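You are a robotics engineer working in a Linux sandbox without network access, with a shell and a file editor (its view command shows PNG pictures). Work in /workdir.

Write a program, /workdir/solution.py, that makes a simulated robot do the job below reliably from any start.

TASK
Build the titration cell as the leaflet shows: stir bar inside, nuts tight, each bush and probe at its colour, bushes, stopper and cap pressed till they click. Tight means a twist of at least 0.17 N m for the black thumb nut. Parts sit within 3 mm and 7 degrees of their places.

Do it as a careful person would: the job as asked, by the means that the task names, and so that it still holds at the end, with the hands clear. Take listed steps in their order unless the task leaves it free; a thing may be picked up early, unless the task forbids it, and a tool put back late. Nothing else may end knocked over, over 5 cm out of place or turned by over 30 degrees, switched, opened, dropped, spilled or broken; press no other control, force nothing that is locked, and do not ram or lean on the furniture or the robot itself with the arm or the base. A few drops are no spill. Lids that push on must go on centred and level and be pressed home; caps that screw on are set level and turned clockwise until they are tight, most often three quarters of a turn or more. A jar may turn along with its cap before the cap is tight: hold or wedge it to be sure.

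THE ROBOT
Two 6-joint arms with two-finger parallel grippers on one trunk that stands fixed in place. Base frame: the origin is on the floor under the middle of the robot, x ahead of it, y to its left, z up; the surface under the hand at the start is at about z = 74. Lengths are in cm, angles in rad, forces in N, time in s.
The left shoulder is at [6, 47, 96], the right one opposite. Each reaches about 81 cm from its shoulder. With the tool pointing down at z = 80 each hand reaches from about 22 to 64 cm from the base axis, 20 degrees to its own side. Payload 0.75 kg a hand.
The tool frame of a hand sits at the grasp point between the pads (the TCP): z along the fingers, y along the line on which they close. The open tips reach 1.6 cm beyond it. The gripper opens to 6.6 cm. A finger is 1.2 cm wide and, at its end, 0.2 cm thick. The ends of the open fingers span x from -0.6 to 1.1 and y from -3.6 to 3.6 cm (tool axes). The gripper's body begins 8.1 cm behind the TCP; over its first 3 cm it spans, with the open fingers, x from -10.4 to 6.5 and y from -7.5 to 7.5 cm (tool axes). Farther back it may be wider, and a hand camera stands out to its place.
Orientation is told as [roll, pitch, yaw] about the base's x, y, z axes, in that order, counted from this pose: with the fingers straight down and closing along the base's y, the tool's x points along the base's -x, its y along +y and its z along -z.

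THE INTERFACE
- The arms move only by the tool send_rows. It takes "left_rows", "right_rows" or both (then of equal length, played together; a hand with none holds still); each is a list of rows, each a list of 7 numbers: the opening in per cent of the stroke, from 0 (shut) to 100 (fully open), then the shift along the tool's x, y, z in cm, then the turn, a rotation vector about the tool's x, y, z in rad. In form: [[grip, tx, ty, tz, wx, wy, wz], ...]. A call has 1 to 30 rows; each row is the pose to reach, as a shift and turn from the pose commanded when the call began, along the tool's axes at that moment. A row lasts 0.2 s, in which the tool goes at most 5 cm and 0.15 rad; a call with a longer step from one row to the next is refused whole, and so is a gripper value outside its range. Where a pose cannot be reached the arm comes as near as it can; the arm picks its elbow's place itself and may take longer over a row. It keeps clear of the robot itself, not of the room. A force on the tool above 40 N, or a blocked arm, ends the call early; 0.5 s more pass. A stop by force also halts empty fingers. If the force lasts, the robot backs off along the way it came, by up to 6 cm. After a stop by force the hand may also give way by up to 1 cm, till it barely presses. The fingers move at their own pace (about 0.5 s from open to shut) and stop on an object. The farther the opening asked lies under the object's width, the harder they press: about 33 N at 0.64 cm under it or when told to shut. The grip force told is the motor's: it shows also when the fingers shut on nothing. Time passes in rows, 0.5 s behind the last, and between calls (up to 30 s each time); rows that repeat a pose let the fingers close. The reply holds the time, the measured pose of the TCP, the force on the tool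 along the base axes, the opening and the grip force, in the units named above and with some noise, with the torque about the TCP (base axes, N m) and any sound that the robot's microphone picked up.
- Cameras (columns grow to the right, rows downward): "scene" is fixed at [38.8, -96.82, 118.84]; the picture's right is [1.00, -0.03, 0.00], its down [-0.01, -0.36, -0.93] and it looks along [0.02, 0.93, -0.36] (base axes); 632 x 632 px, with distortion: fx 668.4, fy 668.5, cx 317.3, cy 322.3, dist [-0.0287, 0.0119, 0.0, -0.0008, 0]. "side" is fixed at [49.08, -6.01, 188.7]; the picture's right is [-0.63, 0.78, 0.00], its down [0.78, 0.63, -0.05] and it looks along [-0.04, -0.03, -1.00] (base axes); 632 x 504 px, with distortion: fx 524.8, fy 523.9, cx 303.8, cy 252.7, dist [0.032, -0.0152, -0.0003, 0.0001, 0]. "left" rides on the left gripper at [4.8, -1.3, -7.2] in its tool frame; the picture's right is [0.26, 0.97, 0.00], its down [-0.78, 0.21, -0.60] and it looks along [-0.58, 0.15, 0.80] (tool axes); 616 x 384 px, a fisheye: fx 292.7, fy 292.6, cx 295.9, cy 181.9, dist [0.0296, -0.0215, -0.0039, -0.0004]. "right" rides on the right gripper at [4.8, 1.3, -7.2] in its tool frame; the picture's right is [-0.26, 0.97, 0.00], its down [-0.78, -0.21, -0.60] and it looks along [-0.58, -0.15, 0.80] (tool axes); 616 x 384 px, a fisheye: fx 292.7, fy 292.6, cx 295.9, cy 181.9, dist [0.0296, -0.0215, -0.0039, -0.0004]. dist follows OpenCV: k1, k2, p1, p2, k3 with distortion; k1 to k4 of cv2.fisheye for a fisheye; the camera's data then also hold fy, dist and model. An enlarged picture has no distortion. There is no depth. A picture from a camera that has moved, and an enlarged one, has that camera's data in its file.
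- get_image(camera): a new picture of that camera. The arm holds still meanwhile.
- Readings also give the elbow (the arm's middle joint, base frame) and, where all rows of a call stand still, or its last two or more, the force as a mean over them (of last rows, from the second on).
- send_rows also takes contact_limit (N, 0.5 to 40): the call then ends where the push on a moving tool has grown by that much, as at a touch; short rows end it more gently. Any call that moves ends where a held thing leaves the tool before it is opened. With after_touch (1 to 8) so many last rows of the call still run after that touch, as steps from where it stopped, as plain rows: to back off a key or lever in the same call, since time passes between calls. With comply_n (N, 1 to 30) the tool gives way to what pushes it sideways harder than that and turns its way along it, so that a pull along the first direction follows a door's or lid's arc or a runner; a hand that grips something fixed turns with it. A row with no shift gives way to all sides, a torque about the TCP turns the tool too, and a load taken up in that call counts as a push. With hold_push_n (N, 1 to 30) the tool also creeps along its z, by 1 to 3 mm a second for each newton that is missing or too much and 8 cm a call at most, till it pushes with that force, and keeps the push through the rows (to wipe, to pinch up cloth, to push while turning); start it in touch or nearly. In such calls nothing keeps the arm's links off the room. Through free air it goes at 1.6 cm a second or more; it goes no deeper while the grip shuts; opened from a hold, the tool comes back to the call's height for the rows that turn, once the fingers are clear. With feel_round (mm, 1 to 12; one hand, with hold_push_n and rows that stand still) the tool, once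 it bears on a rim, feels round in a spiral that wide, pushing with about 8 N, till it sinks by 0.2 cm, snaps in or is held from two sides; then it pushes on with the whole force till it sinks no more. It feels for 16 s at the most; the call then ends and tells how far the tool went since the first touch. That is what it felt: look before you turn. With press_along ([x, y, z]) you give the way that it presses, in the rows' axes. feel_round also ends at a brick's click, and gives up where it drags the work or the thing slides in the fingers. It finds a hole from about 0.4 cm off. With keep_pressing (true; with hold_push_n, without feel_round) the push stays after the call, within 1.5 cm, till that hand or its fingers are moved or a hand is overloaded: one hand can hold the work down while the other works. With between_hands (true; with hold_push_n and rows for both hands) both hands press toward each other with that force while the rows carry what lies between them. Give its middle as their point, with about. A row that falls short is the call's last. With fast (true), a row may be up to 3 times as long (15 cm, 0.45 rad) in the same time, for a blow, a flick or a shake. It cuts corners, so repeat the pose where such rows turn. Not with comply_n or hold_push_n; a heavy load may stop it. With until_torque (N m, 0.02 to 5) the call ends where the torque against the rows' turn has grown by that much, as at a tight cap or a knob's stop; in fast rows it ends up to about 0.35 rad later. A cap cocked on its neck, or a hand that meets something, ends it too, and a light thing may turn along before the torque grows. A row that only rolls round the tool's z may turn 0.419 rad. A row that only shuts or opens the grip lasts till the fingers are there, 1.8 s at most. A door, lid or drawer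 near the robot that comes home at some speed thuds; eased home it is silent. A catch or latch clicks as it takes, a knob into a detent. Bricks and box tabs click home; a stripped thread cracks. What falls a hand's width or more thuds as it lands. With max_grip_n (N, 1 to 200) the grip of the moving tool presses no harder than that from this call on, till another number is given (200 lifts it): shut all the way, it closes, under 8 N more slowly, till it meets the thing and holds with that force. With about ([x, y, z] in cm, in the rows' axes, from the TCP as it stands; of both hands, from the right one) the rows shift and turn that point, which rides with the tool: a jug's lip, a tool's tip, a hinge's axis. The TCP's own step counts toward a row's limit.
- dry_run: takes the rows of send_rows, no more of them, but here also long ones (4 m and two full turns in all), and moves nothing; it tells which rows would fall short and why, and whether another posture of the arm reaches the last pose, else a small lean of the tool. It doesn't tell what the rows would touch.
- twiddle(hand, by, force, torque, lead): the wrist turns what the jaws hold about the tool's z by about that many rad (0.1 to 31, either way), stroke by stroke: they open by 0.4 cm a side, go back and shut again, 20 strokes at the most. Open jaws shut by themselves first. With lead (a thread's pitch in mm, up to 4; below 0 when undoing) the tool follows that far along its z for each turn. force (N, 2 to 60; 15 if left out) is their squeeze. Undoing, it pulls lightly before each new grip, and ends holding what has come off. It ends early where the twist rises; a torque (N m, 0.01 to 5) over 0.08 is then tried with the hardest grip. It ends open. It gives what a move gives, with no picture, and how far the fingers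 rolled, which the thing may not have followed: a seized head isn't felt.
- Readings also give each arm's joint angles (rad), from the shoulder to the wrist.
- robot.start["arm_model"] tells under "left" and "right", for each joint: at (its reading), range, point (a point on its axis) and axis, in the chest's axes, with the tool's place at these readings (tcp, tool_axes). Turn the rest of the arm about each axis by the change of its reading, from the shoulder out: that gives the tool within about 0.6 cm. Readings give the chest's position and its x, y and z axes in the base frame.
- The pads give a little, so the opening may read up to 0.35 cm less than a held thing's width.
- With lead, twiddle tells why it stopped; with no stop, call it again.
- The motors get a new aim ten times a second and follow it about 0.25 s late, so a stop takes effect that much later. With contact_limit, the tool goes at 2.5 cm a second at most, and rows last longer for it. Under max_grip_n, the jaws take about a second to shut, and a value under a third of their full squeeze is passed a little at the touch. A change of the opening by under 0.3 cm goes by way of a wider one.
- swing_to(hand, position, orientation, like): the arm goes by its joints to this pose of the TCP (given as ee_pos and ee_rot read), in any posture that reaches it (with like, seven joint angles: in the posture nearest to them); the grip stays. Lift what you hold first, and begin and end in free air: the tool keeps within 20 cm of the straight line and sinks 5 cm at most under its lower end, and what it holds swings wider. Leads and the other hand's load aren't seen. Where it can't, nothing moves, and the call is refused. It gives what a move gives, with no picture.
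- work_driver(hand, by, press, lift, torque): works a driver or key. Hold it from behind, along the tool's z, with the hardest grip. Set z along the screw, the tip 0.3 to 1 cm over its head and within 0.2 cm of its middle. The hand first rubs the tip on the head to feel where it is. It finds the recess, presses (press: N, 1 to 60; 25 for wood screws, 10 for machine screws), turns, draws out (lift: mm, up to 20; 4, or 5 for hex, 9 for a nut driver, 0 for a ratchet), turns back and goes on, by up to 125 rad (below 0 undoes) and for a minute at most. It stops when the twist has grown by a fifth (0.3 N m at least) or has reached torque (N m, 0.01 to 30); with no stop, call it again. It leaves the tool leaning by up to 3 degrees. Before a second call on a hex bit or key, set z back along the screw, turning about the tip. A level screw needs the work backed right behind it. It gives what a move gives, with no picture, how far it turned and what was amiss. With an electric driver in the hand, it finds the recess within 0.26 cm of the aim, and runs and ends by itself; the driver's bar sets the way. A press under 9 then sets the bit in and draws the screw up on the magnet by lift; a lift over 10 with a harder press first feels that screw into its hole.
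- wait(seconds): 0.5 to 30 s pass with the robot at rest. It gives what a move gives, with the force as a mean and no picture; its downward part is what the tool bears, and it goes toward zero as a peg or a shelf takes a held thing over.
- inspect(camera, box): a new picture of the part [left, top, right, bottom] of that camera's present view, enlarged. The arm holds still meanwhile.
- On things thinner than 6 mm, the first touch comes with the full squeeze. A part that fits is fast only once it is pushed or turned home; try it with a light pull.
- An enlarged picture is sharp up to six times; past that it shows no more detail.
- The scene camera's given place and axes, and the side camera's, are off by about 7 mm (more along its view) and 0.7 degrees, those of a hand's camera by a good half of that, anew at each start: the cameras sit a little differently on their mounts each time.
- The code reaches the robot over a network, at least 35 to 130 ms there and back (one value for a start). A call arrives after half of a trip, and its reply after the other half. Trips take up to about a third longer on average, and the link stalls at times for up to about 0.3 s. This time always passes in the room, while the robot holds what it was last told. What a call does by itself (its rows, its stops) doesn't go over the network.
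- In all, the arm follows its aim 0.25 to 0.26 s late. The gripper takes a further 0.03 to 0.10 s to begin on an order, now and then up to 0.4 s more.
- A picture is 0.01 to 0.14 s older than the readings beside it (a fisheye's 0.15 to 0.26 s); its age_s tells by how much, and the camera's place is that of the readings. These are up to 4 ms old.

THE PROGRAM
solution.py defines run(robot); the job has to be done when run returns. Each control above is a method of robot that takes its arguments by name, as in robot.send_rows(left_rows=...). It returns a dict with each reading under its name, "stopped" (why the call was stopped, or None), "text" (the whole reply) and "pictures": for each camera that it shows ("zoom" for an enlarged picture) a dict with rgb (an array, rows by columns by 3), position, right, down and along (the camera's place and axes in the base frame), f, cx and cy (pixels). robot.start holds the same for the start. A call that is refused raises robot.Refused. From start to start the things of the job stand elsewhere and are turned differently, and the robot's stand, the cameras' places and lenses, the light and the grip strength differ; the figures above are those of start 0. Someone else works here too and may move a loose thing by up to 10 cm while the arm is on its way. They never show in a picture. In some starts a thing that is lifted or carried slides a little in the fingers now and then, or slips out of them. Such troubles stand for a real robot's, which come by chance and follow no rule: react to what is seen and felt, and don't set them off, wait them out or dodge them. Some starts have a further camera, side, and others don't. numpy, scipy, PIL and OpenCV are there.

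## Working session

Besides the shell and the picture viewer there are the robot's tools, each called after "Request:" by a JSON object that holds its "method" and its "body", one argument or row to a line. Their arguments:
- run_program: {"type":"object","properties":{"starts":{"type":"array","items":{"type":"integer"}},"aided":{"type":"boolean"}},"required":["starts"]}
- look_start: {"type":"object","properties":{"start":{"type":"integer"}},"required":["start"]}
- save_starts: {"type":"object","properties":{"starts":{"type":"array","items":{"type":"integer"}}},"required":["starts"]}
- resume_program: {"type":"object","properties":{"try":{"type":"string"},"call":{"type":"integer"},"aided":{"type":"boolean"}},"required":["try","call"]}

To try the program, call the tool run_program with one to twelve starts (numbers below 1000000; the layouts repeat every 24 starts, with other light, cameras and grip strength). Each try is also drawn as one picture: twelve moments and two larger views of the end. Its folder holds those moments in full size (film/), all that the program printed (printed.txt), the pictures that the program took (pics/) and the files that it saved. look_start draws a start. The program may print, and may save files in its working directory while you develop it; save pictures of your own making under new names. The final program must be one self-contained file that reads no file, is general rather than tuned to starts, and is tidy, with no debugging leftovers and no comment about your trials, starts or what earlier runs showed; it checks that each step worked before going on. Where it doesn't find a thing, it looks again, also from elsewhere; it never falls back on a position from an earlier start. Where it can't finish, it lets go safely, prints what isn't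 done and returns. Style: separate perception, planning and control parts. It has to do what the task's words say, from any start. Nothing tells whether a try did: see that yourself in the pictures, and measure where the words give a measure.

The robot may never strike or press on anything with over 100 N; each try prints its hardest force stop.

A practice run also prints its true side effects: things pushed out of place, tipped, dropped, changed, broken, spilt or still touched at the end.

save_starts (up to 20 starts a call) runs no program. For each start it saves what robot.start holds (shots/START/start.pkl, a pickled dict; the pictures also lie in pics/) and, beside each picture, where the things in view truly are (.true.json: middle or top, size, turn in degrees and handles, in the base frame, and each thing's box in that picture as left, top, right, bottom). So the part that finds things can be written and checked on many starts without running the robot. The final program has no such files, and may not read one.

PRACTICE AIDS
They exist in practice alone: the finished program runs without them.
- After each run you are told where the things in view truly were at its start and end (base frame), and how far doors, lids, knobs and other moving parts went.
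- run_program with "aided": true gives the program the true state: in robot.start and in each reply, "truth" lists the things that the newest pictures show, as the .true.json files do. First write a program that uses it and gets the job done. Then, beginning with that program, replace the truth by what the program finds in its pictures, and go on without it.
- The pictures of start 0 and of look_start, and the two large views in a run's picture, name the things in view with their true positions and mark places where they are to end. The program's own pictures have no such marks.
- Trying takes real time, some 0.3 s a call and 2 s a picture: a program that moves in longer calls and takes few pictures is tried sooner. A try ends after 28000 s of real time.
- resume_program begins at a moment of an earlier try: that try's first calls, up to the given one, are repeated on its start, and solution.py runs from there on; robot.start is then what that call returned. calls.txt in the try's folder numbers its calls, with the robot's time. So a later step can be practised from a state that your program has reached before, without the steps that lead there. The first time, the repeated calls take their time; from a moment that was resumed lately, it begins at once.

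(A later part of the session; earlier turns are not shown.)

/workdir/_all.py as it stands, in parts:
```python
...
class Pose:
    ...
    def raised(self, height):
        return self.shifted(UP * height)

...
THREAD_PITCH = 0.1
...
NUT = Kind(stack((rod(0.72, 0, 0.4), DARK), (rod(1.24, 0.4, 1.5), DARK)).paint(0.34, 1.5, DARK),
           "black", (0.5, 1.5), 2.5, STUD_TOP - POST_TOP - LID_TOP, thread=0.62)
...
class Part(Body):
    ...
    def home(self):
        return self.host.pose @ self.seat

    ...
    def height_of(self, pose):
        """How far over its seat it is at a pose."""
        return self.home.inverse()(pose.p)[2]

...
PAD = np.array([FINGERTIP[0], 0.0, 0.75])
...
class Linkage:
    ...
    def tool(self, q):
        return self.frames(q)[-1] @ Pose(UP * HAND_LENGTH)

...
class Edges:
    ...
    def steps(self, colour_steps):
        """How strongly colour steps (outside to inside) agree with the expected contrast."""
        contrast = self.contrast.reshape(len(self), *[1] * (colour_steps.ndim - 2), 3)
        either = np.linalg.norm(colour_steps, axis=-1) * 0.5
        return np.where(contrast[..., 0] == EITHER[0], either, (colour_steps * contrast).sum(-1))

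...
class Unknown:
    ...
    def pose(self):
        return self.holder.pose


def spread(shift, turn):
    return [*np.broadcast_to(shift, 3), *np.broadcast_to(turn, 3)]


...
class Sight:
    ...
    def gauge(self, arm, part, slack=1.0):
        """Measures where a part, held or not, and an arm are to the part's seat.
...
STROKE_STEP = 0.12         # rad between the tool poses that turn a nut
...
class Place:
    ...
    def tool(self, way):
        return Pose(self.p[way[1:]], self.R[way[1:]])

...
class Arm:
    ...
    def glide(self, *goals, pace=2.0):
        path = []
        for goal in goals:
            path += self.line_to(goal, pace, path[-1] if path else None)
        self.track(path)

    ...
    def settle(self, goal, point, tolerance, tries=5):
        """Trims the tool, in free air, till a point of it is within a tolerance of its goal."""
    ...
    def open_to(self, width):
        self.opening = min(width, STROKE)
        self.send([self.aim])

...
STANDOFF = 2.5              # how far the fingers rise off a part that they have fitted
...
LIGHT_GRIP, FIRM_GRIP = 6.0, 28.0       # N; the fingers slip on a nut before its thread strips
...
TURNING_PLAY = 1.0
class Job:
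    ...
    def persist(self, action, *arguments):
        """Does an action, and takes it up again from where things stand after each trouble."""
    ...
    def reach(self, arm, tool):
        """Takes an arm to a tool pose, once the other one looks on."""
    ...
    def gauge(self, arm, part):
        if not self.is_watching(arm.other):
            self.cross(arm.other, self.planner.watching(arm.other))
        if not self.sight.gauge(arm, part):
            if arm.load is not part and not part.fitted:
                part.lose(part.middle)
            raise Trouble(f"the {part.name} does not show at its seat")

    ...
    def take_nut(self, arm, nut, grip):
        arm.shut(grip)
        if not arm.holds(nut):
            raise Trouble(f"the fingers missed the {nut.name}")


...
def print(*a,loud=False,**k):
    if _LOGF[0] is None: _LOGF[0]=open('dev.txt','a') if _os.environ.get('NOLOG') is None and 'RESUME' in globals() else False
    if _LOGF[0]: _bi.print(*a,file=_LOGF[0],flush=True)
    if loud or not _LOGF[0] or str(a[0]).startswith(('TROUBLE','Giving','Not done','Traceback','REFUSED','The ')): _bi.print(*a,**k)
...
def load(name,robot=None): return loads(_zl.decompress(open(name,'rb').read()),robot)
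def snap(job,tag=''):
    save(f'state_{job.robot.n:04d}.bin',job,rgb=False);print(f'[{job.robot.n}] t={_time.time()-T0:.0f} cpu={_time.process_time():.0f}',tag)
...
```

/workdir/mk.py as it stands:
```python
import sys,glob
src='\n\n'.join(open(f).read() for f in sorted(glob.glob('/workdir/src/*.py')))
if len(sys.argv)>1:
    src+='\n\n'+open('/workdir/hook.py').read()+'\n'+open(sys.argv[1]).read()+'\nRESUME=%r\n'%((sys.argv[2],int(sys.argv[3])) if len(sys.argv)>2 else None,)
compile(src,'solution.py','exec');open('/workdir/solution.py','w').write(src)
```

```bash
cd /workdir; cat > t43.py <<'E'
import pickle,sys,numpy as np
L=pickle.load(open(f'runs/{sys.argv[1]}/log.pkl','rb'));a,b=int(sys.argv[2]),int(sys.argv[3])
last=None
for e in L:
    if a<=e['n']<=b and 'r' in e:
        r=e['r'];t=r.get('truth') or []
        s=[(x['centre'][1:],x['yaw'],x['foot_top_z']) for x in t if 'nut' in x['name'] and x['centre'][2]>80]
        side=list(e['kw'])[0][:-5] if e['name']=='send_rows' else 'right'
        print(e['n'],e['name'][:4],e['where'][:2],r[side+'_wrist_torque'][2],r[side+'_gripper_width'],s if s!=last else '');last=s
E
python3 t43.py 027_start6 355 417
```

```text
355 send ['run_down', 'glide'] -0.08 3.46 [([-17.8, 86.0], -115.0, [85.2, 86.7]), ([-2.2, 85.7], 131.0, [85.0, 86.5])]
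356 send ['run_down', 'take_nut'] -0.08 2.44 
357 send ['run_down', 'glide'] 0.12 2.44 [([-17.8, 85.9], 68.0, [85.2, 86.7]), ([-2.2, 85.7], 131.0, [85.0, 86.5])]
358 send ['tighten', 'run_down'] -0.02 3.46 
359 send ['run_down', 'glide'] -0.08 3.46 
360 send ['run_down', 'take_nut'] -0.05 2.46 
361 send ['run_down', 'glide'] 0.07 2.41 [([-17.8, 85.9], -100.0, [85.1, 86.6]), ([-2.2, 85.7], 131.0, [85.0, 86.5])]
362 send ['tighten', 'run_down'] 0.01 3.5 
363 send ['run_down', 'glide'] -0.02 3.5 
364 send ['run_down', 'take_nut'] -0.04 2.44 
365 send ['run_down', 'glide'] 0.1 2.43 [([-17.8, 85.8], 136.0, [85.1, 86.6]), ([-2.2, 85.7], 131.0, [85.0, 86.5])]
366 send ['tighten', 'run_down'] -0.03 3.53 
367 send ['run_down', 'glide'] -0.07 3.53 
368 send ['run_down', 'take_nut'] -0.03 2.41 
369 send ['run_down', 'glide'] 0.17 2.45 [([-17.8, 85.8], 130.0, [85.1, 86.6]), ([-2.2, 85.7], 131.0, [85.0, 86.5])]
370 send ['tighten', 'run_down'] 0.0 3.46 
371 send ['run_down', 'glide'] -0.04 3.46 
372 send ['wrench', 'glide'] -0.01 3.46 
373 send ['twist_at', 'glide'] -0.02 3.46 
374 send ['twist_at', 'glide'] 0.0 3.46 
375 send ['twist_at', 'glide'] -0.04 3.46 
376 send ['twist_at', 'glide'] -0.03 3.46 
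377 send ['twist_at', 'glide'] -0.03 3.46 
378 send ['twist_at', 'glide'] 0.0 3.46 
379 send ['wrench', 'glide'] -0.01 3.46 
380 send ['wrench', 'take_nut'] -0.04 2.33 
381 send ['twist_at', 'glide'] 0.11 2.33 [([-17.8, 85.8], 124.0, [85.1, 86.6]), ([-2.2, 85.7], 131.0, [85.0, 86.5])]
382 send ['twist_at', 'glide'] 0.1 2.33 [([-17.8, 85.8], 117.0, [85.1, 86.6]), ([-2.2, 85.7], 131.0, [85.0, 86.5])]
383 send ['twist_at', 'glide'] 0.12 2.33 [([-17.8, 85.8], 110.0, [85.1, 86.6]), ([-2.2, 85.7], 131.0, [85.0, 86.5])]
384 send ['twist_at', 'glide'] 0.13 2.33 [([-17.8, 85.8], 104.0, [85.1, 86.6]), ([-2.2, 85.7], 131.0, [85.0, 86.5])]
385 send ['twist_at', 'glide'] 0.12 2.33 [([-17.8, 85.8], 97.0, [85.1, 86.6]), ([-2.2, 85.7], 131.0, [85.0, 86.5])]
386 send ['twist_at', 'glide'] 0.11 2.33 [([-17.8, 85.8], 90.0, [85.1, 86.6]), ([-2.2, 85.7], 131.0, [85.0, 86.5])]
387 send ['tighten', 'wrench'] 0.01 3.52 
388 send ['wrench', 'glide'] -0.02 3.52 
389 send ['wrench', 'take_nut'] -0.05 2.35 
390 send ['twist_at', 'glide'] 0.14 2.35 [([-17.8, 85.8], 84.0, [85.1, 86.6]), ([-2.2, 85.7], 131.0, [85.0, 86.5])]
391 send ['twist_at', 'glide'] 0.15 2.35 [([-17.8, 85.8], 79.0, [85.1, 86.6]), ([-2.2, 85.7], 131.0, [85.0, 86.5])]
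392 send ['twist_at', 'glide'] 0.2 2.33 [([-17.8, 85.8], 77.0, [85.1, 86.6]), ([-2.2, 85.7], 131.0, [85.0, 86.5])]
393 send ['twist_at', 'glide'] 0.12 2.33 [([-17.8, 85.8], 71.0, [85.1, 86.6]), ([-2.2, 85.7], 131.0, [85.0, 86.5])]
394 send ['twist_at', 'glide'] 0.17 2.34 [([-17.8, 85.8], 65.0, [85.1, 86.6]), ([-2.2, 85.7], 131.0, [85.0, 86.5])]
395 send ['twist_at', 'glide'] 0.18 2.34 [([-17.8, 85.8], 59.0, [85.0, 86.6]), ([-2.2, 85.7], 131.0, [85.0, 86.5])]
396 send ['tighten', 'wrench'] 0.0 3.54 [([-17.8, 85.8], 58.0, [85.0, 86.6]), ([-2.2, 85.7], 131.0, [85.0, 86.5])]
397 send ['wrench', 'glide'] -0.06 3.54 
398 send ['wrench', 'take_nut'] 0.03 2.41 
399 send ['twist_at', 'glide'] 0.14 2.41 [([-17.8, 85.8], 54.0, [85.0, 86.6]), ([-2.2, 85.7], 131.0, [85.0, 86.5])]
400 send ['twist_at', 'glide'] 0.12 2.35 
401 send ['twist_at', 'glide'] 0.18 2.35 [([-17.8, 85.8], 49.0, [85.0, 86.6]), ([-2.2, 85.7], 131.0, [85.0, 86.5])]
402 send ['twist_at', 'glide'] 0.22 2.36 [([-17.8, 85.8], 43.0, [85.0, 86.5]), ([-2.2, 85.7], 131.0, [85.0, 86.5])]
403 send ['twist_at', 'glide'] 0.2 2.36 [([-17.8, 85.8], 37.0, [85.0, 86.5]), ([-2.2, 85.7], 131.0, [85.0, 86.5])]
404 send ['twist_at', 'glide'] 0.23 2.36 [([-17.8, 85.8], 30.0, [85.0, 86.5]), ([-2.2, 85.7], 131.0, [85.0, 86.5])]
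405 send ['tighten', 'wrench'] 0.05 3.51 
406 send ['wrench', 'glide'] 0.0 3.51 
407 send ['wrench', 'take_nut'] -0.04 2.38 
408 send ['twist_at', 'glide'] 0.08 2.34 
409 send ['twist_at', 'glide'] 0.15 2.34 [([-17.8, 85.8], 27.0, [85.0, 86.5]), ([-2.2, 85.7], 131.0, [85.0, 86.5])]
410 send ['twist_at', 'glide'] 0.2 2.35 [([-17.8, 85.8], 20.0, [85.0, 86.5]), ([-2.2, 85.7], 131.0, [85.0, 86.5])]
411 send ['twist_at', 'glide'] 0.22 2.35 [([-17.8, 85.8], 14.0, [85.0, 86.5]), ([-2.2, 85.7], 131.0, [85.0, 86.5])]
412 send ['twist_at', 'glide'] 0.24 2.35 [([-17.8, 85.8], 8.0, [85.0, 86.5]), ([-2.2, 85.7], 131.0, [85.0, 86.5])]
413 send ['twist_at', 'glide'] 0.25 2.35 [([-17.8, 85.8], 1.0, [85.0, 86.5]), ([-2.2, 85.7], 131.0, [85.0, 86.5])]
414 send ['tighten', 'wrench'] 0.01 3.53 
415 send ['tighten', 'glide'] 0.07 3.53 Traceback (most recent call last):
  File "/workdir/t43.py", line 9, in <module>
    print(e['n'],e['name'][:4],e['where'][:2],r[side+'_wrist_torque'][2],r[side+'_gripper_width'],s if s!=last else '');last=s
                                              ~^^^^^^^^^^^^^^^^^^^^^^
KeyError: 'right_wrist_torque'
```

```bash
cd /workdir; cat > t43.py <<'E'
import pickle,sys,numpy as np
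L=pickle.load(open(f'runs/{sys.argv[1]}/log.pkl','rb'));a,b=int(sys.argv[2]),int(sys.argv[3])
last={};out=[]
for e in L:
    if a<=e['n']<=b and 'r' in e and e['name']=='send_rows' and set(e['where'])&{'run_down','wrench','twist_at'}:
        r=e['r'];t=r.get('truth') or []
        s={('L' if x['centre'][1]>[y for y in t if 'lid' in y['name']][0]['centre'][1] else 'R') if 'nut' in x['name'] else 'lid':(x['centre'][2],*x['foot_top_z'],x['yaw']) for x in t if ('nut' in x['name'] or 'lid' in x['name']) and x['centre'][2]>80} if any('lid' in y['name'] for y in t) else {}
        side=list(e['kw'])[0][:-5];shut=e['kw'][side+'_rows'][0][0]==0
        ch=[f"{k}{v[3]:.0f}"+(f"({v[0]} {v[1]} {v[2]})" if v[:3]!=last.get(k,(0,0,0))[:3] else '') for k,v in s.items() if v!=last.get(k)];last.update(s)
        if 'take_nut' in e['where']: out.append('\n%d %s:'%(e['n'],'light' if e['kw']['max_grip_n']<10 else 'FIRM'))
        elif shut or ch: out.append('%.2f %s;'%(r[side+'_wrist_torque'][2],' '.join(ch)))
print(' '.join(out))
E
python3 t43.py 027_start6 100 262; python3 t43.py 027_start15 100 400;  python3 t43.py 027_start12 100 420
```

```text
0.07 lid-90(85.5 84.0 87.0) L-42(86.3 85.6 87.1); 
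162 light: 0.19 L-167(86.3 85.6 87.1); 
166 light: -0.06 L64(86.3 85.5 87.0); 
170 light: 0.15 L-60; 
174 light: 0.14 L-180(86.2 85.5 87.0); 
178 light: 0.19 L60(86.2 85.4 86.9); 
182 light: 0.16 L-60; 
186 light: 0.18 L180(86.1 85.4 86.9); 
190 light: 0.16 L60(86.1 85.3 86.8); 
194 light: 0.18 L-61; 
198 light: 0.18 L180(86.0 85.3 86.8); 
202 light: 0.15 L60(86.0 85.2 86.7); 
206 light: 0.16 L-59; 
210 light: 0.08 L-180(85.9 85.2 86.7); 
214 light: 0.18 L60(85.9 85.1 86.6); 
218 light: 0.17 L-62; 
222 light: 0.17 L-180(85.8 85.1 86.6); 
226 light: 0.17 L61(85.8 85.0 86.5); 
230 light: 0.19 L-59; 
234 light: 0.18 lid-90(85.5 84.0 87.1) L180(85.7 85.0 86.5); 
238 light: 0.09 L148; 
242 light: 0.10 L145; 
254 FIRM: 0.19 L139; 0.33 L133; 0.27 L131;
0.07 lid-90(85.5 84.0 87.0) L138(86.3 85.6 87.1); 
148 light: 0.03 L-40(86.3 85.5 87.0); 
152 light: 0.12 L143(86.2 85.5 87.0); 
156 light: 0.04 L-34(86.2 85.4 87.0); -0.03 L-34(86.2 85.4 86.9); 
160 light: 0.05 L152; 
164 light: 0.06 L-17(86.1 85.4 86.9); 
168 light: 0.07 L164(86.1 85.3 86.8); 
172 light: 0.08 L-16(86.0 85.3 86.8); 
176 light: 0.06 L164(86.0 85.2 86.7); 
180 light: 0.04 L-16(85.9 85.2 86.7); 
184 light: 0.10 L164(85.9 85.1 86.6); 
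188 light: 0.03 L-15(85.8 85.1 86.6); 
192 light: 0.03 L165(85.8 85.0 86.5); 
196 light: 0.17 lid-90(85.5 84.0 87.1) L47(85.7 85.0 86.5); 
200 light: 0.13 L44; 
212 FIRM: 0.14 L38; 0.17 L35; 0.14 ; 0.17 L34; 0.31 L30; 0.35 L25; 0.11 R30(86.3 85.6 87.1); 
266 light: 0.16 R-92; 
270 light: 0.19 R148(86.3 85.5 87.0); 
274 light: 0.15 R27(86.2 85.5 87.0); 
278 light: 0.04 R-92; 
282 light: 0.16 R148(86.2 85.4 86.9); 
286 light: 0.20 R27(86.1 85.4 86.9); 
290 light: 0.18 R-92; 
294 light: 0.18 R148(86.1 85.3 86.8); 
298 light: 0.13 R28(86.0 85.3 86.8); 
302 light: 0.15 R-92; 
306 light: 0.18 R149(86.0 85.2 86.7); 
310 light: 0.14 R28(85.9 85.2 86.7); 
314 light: 0.16 R-92; 
318 light: 0.19 R148(85.9 85.1 86.6); 
322 light: 0.17 lid-90(85.5 83.9 87.1) R30(85.8 85.1 86.6); 0.15 R29; 
326 light: 0.15 lid-90(85.5 84.0 87.1) R-85; 
330 light: 0.20 R-92; 
342 FIRM: 0.12 R-98; 0.14 R-105; 0.06 R-111; 0.13 R-118; 0.14 R-125; 0.18 R-132; 
351 FIRM: 0.04 R-138; 0.11 R-144(85.8 85.0 86.6); 0.15 R-150; 0.12 R-157(85.8 85.0 86.5); 0.10 R-163; 0.21 R-170; 
360 FIRM: 0.15 ; 0.16 R-173; 0.15 R-178; 0.14 R176; 0.24 R169; 0.24 lid-90(85.5 84.0 87.0) R163; -0.07 lid-90(85.5 84.0 87.1); 
369 FIRM: 0.22 lid-90(85.5 84.0 87.0) R162; 0.19 R157; 0.19 R152; 0.17 R145; 0.22 R139; 0.28 R132; 
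378 FIRM: 0.20 ; 0.21 R128; 0.26 R122; 0.24 R116; 0.27 R110;
0.11 lid-90(85.5 84.0 87.0) L125(86.3 85.6 87.1); 
158 light: 0.19 L-2; 
162 light: 0.22 L-145(86.3 85.5 87.0); 
166 light: 0.20 L89(86.2 85.5 87.0); -0.12 L91; 
170 light: 0.19 L-32; 
174 light: 0.17 L-168(86.2 85.4 86.9); 
178 light: 0.19 L59(86.1 85.4 86.9); 
182 light: 0.21 L-80(86.1 85.3 86.8); 
186 light: 0.19 L149; 
190 light: 0.18 L11(86.0 85.3 86.8); 
194 light: 0.17 L-121(86.0 85.2 86.7); 
198 light: 0.13 L118(85.9 85.2 86.7); 
202 light: 0.24 L-17; -0.17 lid-91; 
206 light: 0.19 L-153(85.9 85.1 86.6); 
210 light: 0.18 L65(85.8 85.1 86.6); 
214 light: 0.19 L-62(85.8 85.0 86.5); 
218 light: 0.18 L167; 
222 light: 0.21 lid-90(85.5 84.0 87.1) L38(85.7 85.0 86.5); 
226 light: 0.27 L35; 
230 light: 0.21 L32; 
242 FIRM: 0.22 L25; 0.19 L19; 0.23 L15; 0.12 L12; 0.12 L11; 0.17 ; 
251 FIRM: 0.08 ; 0.12 ; 0.28 L10; 0.27 L6; 0.24 R-23(86.3 85.6 87.1); 
303 light: 0.19 R-148; 
307 light: 0.17 R83(86.3 85.5 87.0); 
311 light: 0.20 R-38; 
315 light: 0.21 R-158(86.2 85.5 87.0); 
319 light: 0.20 R82(86.2 85.4 86.9); 
323 light: 0.20 R-37; 
327 light: 0.20 R-160(86.1 85.4 86.9); 
331 light: 0.22 R83(86.1 85.3 86.8); 
335 light: 0.15 R-39; 
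339 light: 0.20 R-158(86.0 85.3 86.8); 
343 light: 0.20 R80(86.0 85.2 86.7); 
347 light: 0.19 R-38; 
351 light: 0.20 R-157(85.9 85.2 86.7); -0.01 L7; 
355 light: 0.19 R80(85.9 85.1 86.6); 
359 light: 0.08 R-38; -0.12 lid-90(85.5 83.9 87.1); 
363 light: 0.20 lid-90(85.5 84.0 87.1) R-156(85.8 85.1 86.6); 
367 light: 0.18 R-161; 
371 light: 0.14 R-164; 
383 FIRM: 0.16 R-170; 0.10 R-177; 0.07 R176; 0.08 R169; 0.16 R162; 0.19 R155; 
392 FIRM: 0.21 R154; 0.11 R148; 0.13 R141; 0.23 R135; 0.28 R128; 0.23 R122(85.8 85.0 86.6); -0.05 R121; 
401 FIRM: 0.18 R118; 0.13 ; 0.17 R113; 0.16 R106(85.8 85.0 86.5); 0.26 R102; 0.18 R95; 
410 FIRM: 0.20 ; 0.25 R89; 0.17 R83; 0.28 R76;
```

```bash
cd /workdir; export OMP_NUM_THREADS=1; cat > x/nutexp.py <<'E'
VERBOSE=set()
def tr(job,nut):
    t=job.robot.last_truth;c=nut.home.p
    x=[x for x in t if 'nut' in x['name'] and abs(x['centre'][1]-c[1])<2 and x['centre'][2]>80];l=[x for x in t if 'lid' in x['name']]
    return (x[0]['yaw'],x[0]['centre'][2],*x[0]['foot_top_z'],*(l[0]['foot_top_z'] if l else [])) if x else (0,0)
def come(job,nut):
    arm,tools=job.planner.stroke(nut)
    job.reach(arm,tools[0].raised(STANDOFF+NUT.thread));arm.open_to(NUT.width+TURNING_PLAY);job.gauge(arm,nut)
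    h=nut.height_of(nut.pose);nut.pose=nut.home;print(nut.name,'gauged %.2f'%h,tr(job,nut));h=max(h,0)
    arm.glide(tools[0].raised(h+0.8));arm.settle(tools[0].raised(h),PAD,spread(0.15,0.03))
    return arm,tools,h
def light(job,nut,to):
    arm,tools,h=come(job,nut)
    while h>to:
        n=min(len(tools)-1,int((h-to)/THREAD_PITCH*2*np.pi/STROKE_STEP)+1)
        stroke=[t.raised(max(h,0)) for t in tools[:n+1]];job.take_nut(arm,nut,LIGHT_GRIP);arm.glide(*stroke[1:]);arm.open_to(NUT.width+TURNING_PLAY);arm.glide(*stroke[-2::-1])
        h-=n*STROKE_STEP*THREAD_PITCH/2/np.pi
    print('  light',tr(job,nut));arm.glide(arm.tool.raised(STANDOFF))
def firm(job,nut,count,limit,grip=FIRM_GRIP):
    arm,tools,h=come(job,nut)
    lead,start,*steps=tools[:len(tools)//2+4][-8:]
    def tw(t): arm.glide(t);return arm.torque[2]
    arm.glide(lead,start);fr=np.maximum([tw(t) for t in steps],0);done=False
    for k in range(count):
        arm.glide(lead,start);job.take_nut(arm,nut,grip);out=[];n=0
        for t,f in zip(steps,fr):
            v=tw(t)-f;out.append('%.2f@%d'%(v,tr(job,nut)[0]));n+=v>limit
            if n>1: break
        arm.open_to(NUT.width+TURNING_PLAY);print('  ',' '.join(out),tr(job,nut)[1:])
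        if n>1: done=True;break
    arm.glide(arm.tool.raised(STANDOFF));return done
def main(job):
    job.persist(job.explore);w=job.world
    job.persist(job.fit,w.steps[1][0]);L,R=w.steps[2]
    for n in(L,R): job.persist(job.fit,n)
    snap(job,'nuts on')
    if w.cell.pose.p[1]>5 or w.cell.pose.p[1]<-7:
        job.persist(light,job,L,-0.06);job.persist(firm,job,L,3,0.23)
        job.persist(light,job,R,-0.06);job.persist(firm,job,R,14,0.42)
        job.persist(firm,job,L,2,0.42)
    else:
        job.persist(light,job,L,0.08);job.persist(light,job,R,0.08)
        for k in range(7):
            d=[job.persist(firm,job,n,2,0.36) for n in(L,R)]
            if all(d): break
E
python3 mk.py x/nutexp.py
```

```text
(no output)
```

Request:
{"method": "run_program", "body": {
  "starts": [15,6,7,13],
  "aided": true
}}

```text
start 15: the simulator could not run this start; take another

start 6: the simulator could not run this start; take another

start 7: the simulator could not run this start; take another

start 13: the simulator could not run this start; take another
```

```bash
cd /workdir; ls -lt runs | head -8; ls -la runs/028* 2>/dev/null | head -30; df -h /workdir /tmp | cat; free -m; du -sh runs; python3 -c "
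import importlib.util,time
t=time.time();s=importlib.util.spec_from_file_location('s','solution.py');m=importlib.util.module_from_spec(s);import sys;sys.modules['s']=m;s.loader.exec_module(m);print('import ok',time.time()-t)"
```

```text
total 256
drwxr-xr-x 4 agent agent 4096 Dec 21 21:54 028_start6
drwxr-xr-x 4 agent agent 4096 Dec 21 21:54 028_start13
drwxr-xr-x 4 agent agent 4096 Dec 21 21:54 028_start7
drwxr-xr-x 4 agent agent 4096 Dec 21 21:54 028_start15
drwxr-xr-x 4 agent agent 4096 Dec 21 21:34 027_start1
drwxr-xr-x 4 agent agent 4096 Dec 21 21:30 027_start10
drwxr-xr-x 4 agent agent 4096 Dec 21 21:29 027_start14
runs/028_start13:
total 11664
drwxr-xr-x  4 agent agent    4096 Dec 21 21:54 .
drwxr-xr-x 66 agent agent    4096 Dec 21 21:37 ..
drwxr-xr-x  2 agent agent   36864 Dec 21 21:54 .link
-rw-r--r--  1 agent agent   65176 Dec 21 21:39 dbg_001.jpg
-rw-r--r--  1 agent agent  130187 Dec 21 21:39 dbg_002.jpg
-rw-r--r--  1 agent agent  131529 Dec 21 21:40 dbg_003.jpg
-rw-r--r--  1 agent agent   31608 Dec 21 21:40 dbg_004.jpg
-rw-r--r--  1 agent agent   97075 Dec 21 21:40 dbg_005.jpg
-rw-r--r--  1 agent agent  100651 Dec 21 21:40 dbg_006.jpg
-rw-r--r--  1 agent agent   33974 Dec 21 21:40 dbg_007.jpg
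-rw-r--r--  1 agent agent  104490 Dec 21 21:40 dbg_008.jpg
-rw-r--r--  1 agent agent  100551 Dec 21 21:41 dbg_009.jpg
-rw-r--r--  1 agent agent   92452 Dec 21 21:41 dbg_010.jpg
-rw-r--r--  1 agent agent  110987 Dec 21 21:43 dbg_011.jpg
-rw-r--r--  1 agent agent   91494 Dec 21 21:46 dbg_012.jpg
-rw-r--r--  1 agent agent  106378 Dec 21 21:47 dbg_013.jpg
-rw-r--r--  1 agent agent   89658 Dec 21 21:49 dbg_014.jpg
-rw-r--r--  1 agent agent  108998 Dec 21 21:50 dbg_015.jpg
-rw-r--r--  1 agent agent   90400 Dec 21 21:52 dbg_016.jpg
-rw-r--r--  1 agent agent  106014 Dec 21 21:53 dbg_017.jpg
-rw-r--r--  1 agent agent   88507 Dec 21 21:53 dbg_018.jpg
-rw-r--r--  1 agent agent  108318 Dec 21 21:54 dbg_019.jpg
-rw-r--r--  1 agent agent    3299 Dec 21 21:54 dev.txt
-rw-r--r--  1 agent agent 9421734 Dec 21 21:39 explore.bin
-rw-r--r--  1 agent agent   22086 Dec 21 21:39 gauge_002.bin
-rw-r--r--  1 agent agent   22162 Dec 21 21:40 gauge_003.bin
-rw-r--r--  1 agent agent   22136 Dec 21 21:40 gauge_005.bin
-rw-r--r--  1 agent agent   22177 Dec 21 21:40 gauge_006.bin
Filesystem      Size  Used Avail Use% Mounted on
/dev/vda        252G  5.1G   77G   7% /
/dev/vda        252G  5.1G   77G   7% /
               total        used        free      shared  buff/cache   available
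Mem:            3991         367        3534          13         323        3624
Swap:              0           0           0
3.4G	runs
import ok 1.3941307067871094
```

```bash
cd /workdir; for s in 15 6 7 13; do echo "## $s"; grep -v -E "spot#|gauge#|^leg|matches|found" runs/028_start$s/dev.txt | cut -c1-150; ls runs/028_start$s/.link | wc -l; done; ps aux | grep python | head
```

```text
## 15
cell 0.57 [48.66  9.88 74.  ]
[59] t=110 cpu=27 survey
  at [-0.07  0.07  0.01  0.   -0.  ] True 0
TROUBLE the left thumb nut is not where it was
  at [ 0.03  0.03  0.61  0.   -0.  ] True 0
  at [-0.    0.02  0.6   0.   -0.01] True 0
[154] t=231 cpu=42 nuts on
left thumb nut gauged 0.62 (137.0, 86.3, 85.6, 87.1, 84.0, 87.0)
  light (41.0, 85.7, 85.0, 86.5, 84.0, 87.1)
left thumb nut gauged 0.01 (41.0, 85.7, 85.0, 86.5, 84.0, 87.1)
   0.20@36 0.17@32 0.18@31 0.09@31 0.22@29 0.37@25 (85.7, 85.0, 86.5, 84.0, 87.1)
   0.22@25 0.34@24 0.29@21 (85.7, 85.0, 86.5, 84.0, 87.1)
right thumb nut gauged 0.50 (27.0, 86.3, 85.6, 87.1, 84.0, 87.1)
  light (-77.0, 85.8, 85.1, 86.6, 84.0, 87.1)
right thumb nut gauged 0.00 (-77.0, 85.8, 85.1, 86.6, 84.0, 87.1)
   0.16@-82 0.11@-88 0.10@-95 0.13@-101 0.15@-107 0.19@-114 (85.8, 85.1, 86.6, 84.0, 87.1)
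   0.16@-120 0.16@-127 0.12@-133 0.07@-137 0.13@-137 0.18@-143 (85.8, 85.1, 86.6, 84.0, 87.1)
   0.16@-149 0.12@-149 0.13@-152 0.17@-156 0.20@-163 0.23@-170 (85.8, 85.0, 86.5, 84.0, 87.1)
   0.21@-170 0.22@-177 0.17@177 0.17@173 0.25@166 0.22@160 (85.8, 85.0, 86.5, 84.0, 87.1)
   0.16@160 0.21@157 0.20@150 0.24@145 0.19@138 0.26@131 (85.8, 85.0, 86.5, 84.0, 87.0)
   0.19@131 0.23@126 0.25@120 0.26@114 0.24@107 0.28@102 (85.8, 85.0, 86.5, 84.0, 87.0)
   0.18@101 0.25@97 0.21@91 0.31@86 0.28@81 0.30@75 (85.8, 85.0, 86.5, 84.0, 87.0)
   0.30@74 0.35@70 0.26@63 0.23@59 0.25@59 0.17@59 (85.8, 85.0, 86.5, 84.0, 87.0)
   0.22@59 0.04@59 0.16@59 0.31@56 0.30@54 0.28@54 (85.8, 85.0, 86.5, 84.0, 87.0)
   0.31@49 0.28@48 0.16@47 0.07@47 0.22@47 0.31@47 (85.8, 85.0, 86.5, 84.0, 87.0)
   0.43@46 0.23@41 0.32@34 0.25@32 0.22@31 0.11@31 (85.8, 85.0, 86.5, 84.0, 87.0)
   0.24@31 0.06@31 0.23@31 0.25@31 0.20@30 0.14@30 (85.8, 85.0, 86.5, 84.0, 87.0)
   0.25@30 0.14@30 0.23@30 0.23@29 0.24@29 0.14@29 (85.8, 85.0, 86.5, 84.0, 87.0)
   0.19@28 0.18@28 0.20@28 0.38@28 0.24@27 0.22@27 (85.8, 85.0, 86.5, 84.0, 87.0)
left thumb nut gauged 0.01 (21.0, 85.7, 85.0, 86.5, 84.0, 87.0)
   0.09@21 0.24@21 0.27@21 0.23@21 0.11@21 0.20@21 (85.7, 85.0, 86.5, 84.0, 87.0)
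   0.14@21 0.30@21 0.32@21 0.24@21 0.14@21 0.24@21 (85.7, 85.0, 86.5, 84.0, 87.0)
end 500 t=988 21:37:42
1004
## 6
cell 0.89 [47.99 -9.33 74.  ]
[59] t=108 cpu=25 survey
  at [-0.   -0.07  0.03  0.   -0.  ] True 0
  at [-0.01  0.01  0.64  0.   -0.  ] True 0
  at [ 0.   -0.01  0.62 -0.   -0.  ] True 0
[180] t=248 cpu=40 nuts on
left thumb nut gauged 0.64 (-41.0, 86.3, 85.6, 87.1, 84.0, 87.0)
  light (-144.0, 85.7, 85.0, 86.5, 84.0, 87.1)
left thumb nut gauged 0.03 (-144.0, 85.7, 85.0, 86.5, 84.0, 87.1)
   0.20@-147 0.08@-148 0.22@-149 0.15@-154 0.32@-159 0.33@-164 (85.7, 85.0, 86.5, 84.0, 87.1)
right thumb nut gauged 0.52 (-118.0, 86.3, 85.6, 87.1, 84.0, 87.1)
  light (135.0, 85.8, 85.1, 86.6, 84.0, 87.1)
right thumb nut gauged 0.02 (135.0, 85.8, 85.1, 86.6, 84.0, 87.1)
   0.15@129 0.17@122 0.11@116 0.17@109 0.13@102 0.21@95 (85.8, 85.1, 86.6, 84.0, 87.1)
   0.15@91 0.18@85 0.17@78 0.21@72 0.18@65 0.24@59 (85.8, 85.0, 86.6, 84.0, 87.1)
   0.13@58 0.17@55 0.22@50 0.21@43 0.25@37 0.25@30 (85.8, 85.0, 86.5, 84.0, 87.1)
   0.13@30 0.20@27 0.27@21 0.26@14 0.28@8 0.25@1 (85.8, 85.0, 86.5, 84.0, 87.0)
   0.17@1 0.24@-2 0.34@-8 0.30@-14 0.33@-20 0.36@-27 (85.8, 85.0, 86.5, 84.0, 87.0)
   0.22@-27 0.34@-31 0.31@-37 0.38@-43 0.36@-50 0.36@-56 (85.8, 85.0, 86.5, 84.0, 87.0)
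   0.23@-56 0.37@-59 0.40@-65 0.41@-72 0.39@-78 0.49@-84 (85.8, 85.0, 86.5, 84.0, 87.0)
   0.33@-85 0.36@-88 0.44@-93 0.36@-99 0.28@-99 0.20@-100 (85.8, 85.0, 86.5, 84.0, 87.0)
   0.27@-100 0.15@-100 0.24@-100 0.41@-101 0.40@-103 0.31@-104 (85.8, 85.0, 86.5, 84.0, 87.0)
   0.30@-104 0.23@-104 0.13@-104 0.30@-105 0.44@-108 0.45@-114 (85.8, 85.0, 86.5, 84.0, 87.0)
left thumb nut gauged 0.03 (-163.0, 85.7, 85.0, 86.5, 84.0, 87.0)
   0.29@-164 0.36@-164 0.26@-164 0.16@-164 0.27@-164 0.43@-164 (85.7, 85.0, 86.5, 84.0, 87.0)
   0.33@-164 0.37@-164 0.26@-164 0.06@-164 0.18@-164 0.45@-164 (85.7, 85.0, 86.5, 84.0, 87.0)
end 498 t=1007 21:37:42
1000
## 7
cell 0.88 [49.21 -0.53 74.  ]
[59] t=105 cpu=26 survey
  at [ 0.07 -0.07  0.03  0.   -0.  ] True 0
  at [-0.02 -0.01  0.63  0.   -0.  ] True 0
  at [-0.02 -0.02  0.62 -0.   -0.  ] True 0
[140] t=206 cpu=36 nuts on
left thumb nut gauged 0.63 (23.0, 86.3, 85.6, 87.1, 84.0, 87.0)
  light (-168.0, 85.8, 85.0, 86.5, 84.0, 87.0)
right thumb nut gauged 0.61 (96.0, 86.3, 85.6, 87.1, 84.0, 87.0)
  light (1.0, 85.8, 85.1, 86.6, 84.0, 87.0)
left thumb nut gauged 0.07 (-168.0, 85.8, 85.0, 86.5, 84.0, 87.0)
   0.00@-175 0.02@178 0.01@171 0.04@164 0.05@158 0.09@151 (85.8, 85.0, 86.5, 84.0, 87.0)
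   0.04@144 0.02@137 0.03@130 0.00@123 0.03@116 0.02@109 (85.8, 85.0, 86.5, 84.0, 87.0)
right thumb nut gauged 0.08 (1.0, 85.8, 85.1, 86.6, 84.0, 87.0)
   0.02@-6 0.02@-13 0.04@-20 0.05@-27 0.00@-33 -0.03@-40 (85.8, 85.1, 86.6, 84.0, 87.0)
   0.03@-47 0.00@-54 0.05@-61 0.02@-69 -0.03@-75 -0.09@-82 (85.8, 85.0, 86.5, 84.0, 87.0)
left thumb nut gauged 0.05 (109.0, 85.8, 85.0, 86.5, 84.0, 87.0)
   0.03@101 0.03@94 0.02@87 0.00@81 0.03@74 0.04@67 (85.8, 85.0, 86.5, 84.0, 87.0)
   0.05@59 0.05@52 0.04@45 0.02@39 0.08@32 0.04@25 (85.7, 85.0, 86.5, 84.0, 87.0)
right thumb nut gauged 0.05 (-82.0, 85.8, 85.0, 86.5, 84.0, 87.0)
   0.02@-89 -0.01@-95 0.03@-102 -0.04@-109 0.00@-116 0.01@-123 (85.8, 85.0, 86.5, 84.0, 87.0)
   0.04@-130 0.02@-137 0.04@-143 -0.08@-150 0.03@-157 0.03@-164 (85.8, 85.0, 86.5, 84.0, 87.0)
left thumb nut gauged 0.03 (25.0, 85.7, 85.0, 86.5, 84.0, 87.0)
   0.04@18 0.04@11 0.06@4 0.08@-2 0.12@-9 0.19@-15 (85.7, 85.0, 86.5, 84.0, 87.0)
   0.17@-20 0.17@-21 0.31@-26 0.32@-31 0.37@-36 0.46@-41 (85.7, 85.0, 86.5, 84.0, 87.0)
right thumb nut gauged 0.01 (-164.0, 85.8, 85.0, 86.5, 84.0, 87.0)
   0.11@-170 0.10@-177 0.11@176 0.16@170 0.13@163 0.12@157 (85.8, 85.0, 86.5, 84.0, 87.0)
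   0.16@151 0.20@144 0.16@138 0.18@131 0.17@125 0.14@124 (85.8, 85.0, 86.5, 84.0, 87.0)
left thumb nut gauged 0.02 (-41.0, 85.7, 85.0, 86.5, 84.0, 87.0)
   0.31@-41 0.45@-41 0.31@-41 0.10@-42 0.26@-42 0.37@-42 (85.7, 85.0, 86.5, 84.0, 87.0)
right thumb nut gauged 0.01 (124.0, 85.8, 85.0, 86.5, 84.0, 87.0)
1062
## 13
cell 0.81 [48.47  0.28 74.  ]
[57] t=101 cpu=24 survey
  at [-0.08  0.05  0.03  0.   -0.  ] True 0
  at [ 0.    0.    0.62  0.   -0.  ] True 0
  at [ 0.   -0.    0.63 -0.   -0.  ] True 0
[144] t=206 cpu=35 nuts on
left thumb nut gauged 0.62 (-23.0, 86.3, 85.6, 87.1, 84.0, 87.0)
  light (-177.0, 85.8, 85.1, 86.6, 84.0, 87.0)
right thumb nut gauged 0.62 (29.0, 86.3, 85.6, 87.1, 84.0, 87.0)
  light (-117.0, 85.8, 85.1, 86.6, 84.0, 87.0)
left thumb nut gauged 0.07 (-177.0, 85.8, 85.1, 86.6, 84.0, 87.0)
   0.00@174 0.00@167 0.06@160 0.01@153 -0.02@146 -0.05@139 (85.8, 85.0, 86.5, 84.0, 87.0)
   0.03@132 -0.06@126 0.06@119 0.02@113 -0.01@106 -0.05@99 (85.8, 85.0, 86.5, 84.0, 87.0)
right thumb nut gauged 0.08 (-117.0, 85.8, 85.1, 86.6, 84.0, 87.0)
   0.02@-123 0.03@-130 0.04@-138 0.05@-144 -0.03@-151 0.07@-158 (85.8, 85.0, 86.5, 84.0, 87.0)
   0.04@-166 0.01@-173 0.01@-180 0.03@173 0.01@166 0.04@159 (85.8, 85.0, 86.5, 84.0, 87.0)
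left thumb nut gauged 0.05 (99.0, 85.8, 85.0, 86.5, 84.0, 87.0)
   0.05@92 0.01@85 0.03@78 -0.05@71 0.04@64 -0.01@58 (85.8, 85.0, 86.5, 84.0, 87.0)
   0.00@49 0.04@42 -0.02@35 -0.03@28 0.04@22 -0.01@15 (85.8, 85.0, 86.5, 84.0, 87.0)
right thumb nut gauged 0.05 (159.0, 85.8, 85.0, 86.5, 84.0, 87.0)
   0.06@152 0.00@145 0.05@139 0.03@132 0.01@125 0.02@118 (85.8, 85.0, 86.5, 84.0, 87.0)
   0.04@111 -0.03@104 0.01@97 0.01@90 0.05@83 0.05@76 (85.8, 85.0, 86.5, 84.0, 87.0)
left thumb nut gauged 0.02 (15.0, 85.8, 85.0, 86.5, 84.0, 87.0)
   0.04@8 0.00@1 0.02@-6 0.04@-12 -0.05@-19 0.02@-26 (85.7, 85.0, 86.5, 84.0, 87.0)
   -0.02@-33 0.05@-40 0.07@-47 0.18@-53 0.23@-59 0.25@-64 (85.7, 85.0, 86.5, 84.0, 87.0)
right thumb nut gauged 0.01 (76.0, 85.8, 85.0, 86.5, 84.0, 87.0)
   0.06@70 0.09@63 0.04@56 0.12@50 0.09@43 0.07@36 (85.8, 85.0, 86.5, 84.0, 87.0)
   0.16@31 0.12@24 0.06@18 0.18@13 0.12@12 0.18@7 (85.7, 85.0, 86.5, 84.0, 87.0)
left thumb nut gauged -0.02 (-65.0, 85.7, 85.0, 86.5, 84.0, 87.0)
   0.33@-65 0.31@-65 0.16@-65 0.19@-65 0.32@-66 0.24@-66 (85.7, 85.0, 86.5, 84.0, 87.0)
   0.39@-66 0.31@-67 0.18@-67 0.10@-67 0.36@-67 0.25@-68 (85.7, 85.0, 86.5, 84.0, 87.0)
right thumb nut gauged 0.01 (7.0, 85.7, 85.0, 86.5, 84.0, 87.0)
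1070
agent     5724  0.0  0.0   4320  2640 ?        S    21:56   0:00 grep python
```

```bash
cd /workdir; cat > t44.py <<'E'
import pickle,sys,numpy as np
L=pickle.load(open(f'runs/{sys.argv[1]}/log.pkl','rb'));a,b=int(sys.argv[2]),int(sys.argv[3])
last={}
for e in L:
    if a-3<=e['n']<=b and 'r' in e:
        r=e['r'];t=r.get('truth') or []
        s={''.join(w[0] for w in x['name'].split()):(*x['centre'],x['tilt'],*x['foot_top_z']) for x in t if x['centre'][2]>83 and 'nut' not in x['name']}
        ch=[f"{k}{v}" for k,v in s.items() if v!=last.get(k)];last.update(s)
        if e['n']<a: continue
        side=list(e['kw'])[0][:-5] if e['name']=='send_rows' else 'right'
        print(e['n'],e['name'][:4],'/'.join(w for w in e['where'] if w not in('send','__call__','track')),r.get(side+'_ft_force'),r.get(side+'_gripper_width'),r.get('heard') or '',' '.join(ch).replace(', ',' '))
E
python3 t44.py 027_start1 853 880; grep -A14 "leg red probe" runs/027_start1/dev.txt | cut -c1-160;  python3 t44.py 027_start1 958 971
```

```text
853 insp gauge/gauge/look_at_seat/zoom None None  
854 send enter/glide [-15.1, -13.1, -3.0] 1.26  rdt(55.5 -7.1 90.7 1 86.1 95.3)
855 send enter/settle [7.1, 5.4, -4.0] 1.26  rdt(55.5 -7.0 91.2 1 86.6 95.8)
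856 send deliver/enter [-3.9, -3.2, 1.7] 1.26  rdt(55.5 -7.0 90.7 1 86.0 95.3)
857 send enter/glide [2.7, 3.3, 4.3] 1.26  rdt(55.5 -7.0 89.8 1 85.2 94.4)
858 send push_home/glide [2.1, 1.6, 4.7] 1.26  rdt(55.5 -7.0 88.3 1 83.7 92.9)
859 send push_home/glide [1.6, 2.3, 3.7] 1.26 pop rdt(55.5 -7.0 86.5 0 81.9 91.2) rpb(55.5 -7.0 85.1 0 84.0 86.2)
860 send push_home/glide [0.6, 0.5, 4.9] 1.26  rdt(55.4 -6.9 85.0 1 80.4 89.6)
861 send deliver/push_home/press [-7.6, -6.5, 3.9] 1.26  rdt(55.4 -7.0 85.0 1 80.4 89.6) rpb(55.4 -7.0 85.1 0 84.0 86.2)
862 send deliver/push_home/press [10.7, 10.1, 10.4] 1.26  rdt(55.4 -7.0 85.0 0 80.4 89.6)
863 send deliver/push_home/press [5.2, 3.7, 12.2] 1.26  
864 send deliver/push_home/press [-0.4, -1.7, 9.4] 1.26  
865 send deliver/push_home/press [-0.6, -0.1, 14.9] 1.26  rdt(55.5 -6.9 85.0 0 80.4 89.6)
866 send deliver/push_home/press [7.0, 4.9, 12.1] 1.26  rdt(55.4 -7.0 85.0 1 80.4 89.7)
867 send deliver/push_home/press [0.0, 0.6, 15.1] 1.26  rdt(55.5 -7.0 85.0 2 80.4 89.7) rpb(55.4 -7.0 85.1 1 84.0 86.3)
868 send deliver/push_home/press [4.8, 4.1, 15.0] 1.26  rdt(55.4 -7.0 85.0 0 80.4 89.6) rpb(55.4 -7.0 85.1 0 84.0 86.2)
869 send deliver/push_home/press [2.1, 1.9, 14.3] 1.26  rdt(55.4 -7.0 85.0 1 80.4 89.7)
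870 send deliver/push_home/press [-12.6, -11.0, 14.8] 1.26  rdt(55.4 -7.0 85.0 0 80.4 89.6)
871 send push_home/release/press [-10.2, -7.6, 2.4] 1.26  rdt(55.4 -7.0 85.0 1 80.4 89.6)
872 send push_home/release/open_to [-3.5, -3.2, -0.7] 2.17  rdt(55.5 -7.0 85.0 0 80.4 89.6)
873 send release/glide [1.9, 1.8, -7.4] 2.17  
874 insp gauge/gauge/look_at_seat/zoom None None  
875 insp gauge/gauge/look_at_seat/zoom None None  
876 send fit/secure/open_to [4.3, 3.7, -5.8] 2.17  
877 send grasp/glide [0.7, 0.7, 3.1] 2.17  
878 send grasp/settle [-1.2, -1.4, -0.6] 2.17  
879 send grasp/settle [8.7, 7.8, 1.7] 2.17  
880 send grasp/settle [0.7, 0.5, -1.6] 2.17  
leg red probe [('right', 28, np.float64(3.6))]
  spot#49 red probe 0.97
   grip 1.26 [ 0.018 -0.129 -0.022  0.012  0.005  0.003]
  gauge#50 red probe [0.95 0.79 0.75 0.83]
  enter h 5.70 [ 0.02  0.05 -0.34 -0.39  1.78] F [-3.9 -3.2  1.7] T [0.   0.08 0.01] w 1.26
  enter h 4.84 [ 0.02  0.02  0.15 -0.15 -0.09] F [2.7 3.3 4.3] T [-0.25  0.16 -0.01] w 1.26
  enter h 3.32 [-0.01  0.01  0.03 -0.14 -0.07] F [2.1 1.6 4.7] T [-0.27  0.21  0.01] w 1.26
  HEARD 859 pop send_rows ['glide', 'track', 'send', '__call__']
  enter h 1.58 [-0.07  0.01  0.19  0.05 -0.04] F [1.6 2.3 3.7] T [-0.13  0.33 -0.01] w 1.26
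  enter h 0.09 [ 0.06 -0.02  0.06 -0.18  0.01] F [0.6 0.5 4.9] T [-0.27  0.18 -0.01] w 1.26
  enter h 0.10 [ 0.05 -0.01  0.1  -0.15  0.  ] F [-7.6 -6.5  3.9] T [ 0.25 -0.25  0.01] w 1.26
  enter h 0.09 [ 0.05  0.    0.09 -0.11 -0.01] F [10.7 10.1 10.4] T [-0.21  0.11 -0.03] w 1.26
  enter h 0.09 [ 0.03 -0.    0.08 -0.05 -0.01] F [ 5.2  3.7 12.2] T [-0.08  0.04 -0.02] w 1.26
  enter h 0.08 [ 0.21  0.14  0.31 -0.53 -0.16] F [-0.4 -1.7  9.4] T [ 0.41 -0.36  0.03] w 1.26
  enter h 0.05 [ 0.03 -0.03 -0.07 -0.22 -0.03] F [-0.6 -0.1 14.9] T [-0.32  0.45 -0.01] w 1.26
958 send enter/settle [11.5, 8.9, -2.4] 2.11  odtc(59.2 -1.8 91.6 1 90.9 92.2)
959 send enter/settle [-3.8, -4.5, -2.5] 2.11  odtc(59.2 -1.9 91.6 1 90.9 92.3)
960 send deliver/enter [-4.3, -1.8, 4.0] 2.11  odtc(59.2 -1.8 90.9 0 90.2 91.5)
961 send enter/glide [17.5, 16.6, -1.0] 2.11  odt(59.1 -1.9 86.7 1 83.0 90.4) odtc(59.1 -1.8 90.5 1 89.8 91.1)
962 send deliver/push_home/press [-1.9, -2.2, 4.4] 2.11  odt(59.1 -1.9 86.7 0 83.0 90.4) odtc(59.1 -1.9 90.4 1 89.7 91.0)
963 send deliver/push_home/press [-9.3, -9.3, 5.5] 2.11 pop odt(59.1 -1.9 86.7 1 83.0 90.4) odtc(59.0 -1.9 90.3 0 89.7 91.0)
964 send deliver/push_home/press [-10.1, -7.8, 8.6] 2.11 snap odtc(59.0 -2.0 90.2 1 89.6 90.9)
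965 send deliver/push_home/press [1.1, 0.9, 11.3] 2.11  odt(59.0 -1.9 86.7 1 83.0 90.4)
966 send deliver/push_home/press [-11.9, -10.6, 9.6] 2.11 snap odt(59.1 -1.9 86.7 0 83.0 90.4) odtc(59.1 -1.9 90.3 0 89.6 90.9)
967 send push_home/release/press [3.9, 4.8, 5.9] 2.11  
968 send push_home/release/open_to [-10.1, -9.2, -1.8] 3.0  
969 send release/glide [-0.7, -0.3, -6.2] 3.0  
970 insp gauge/gauge/look_at_seat/zoom None None  
971 insp gauge/gauge/look_at_seat/zoom None None  
```

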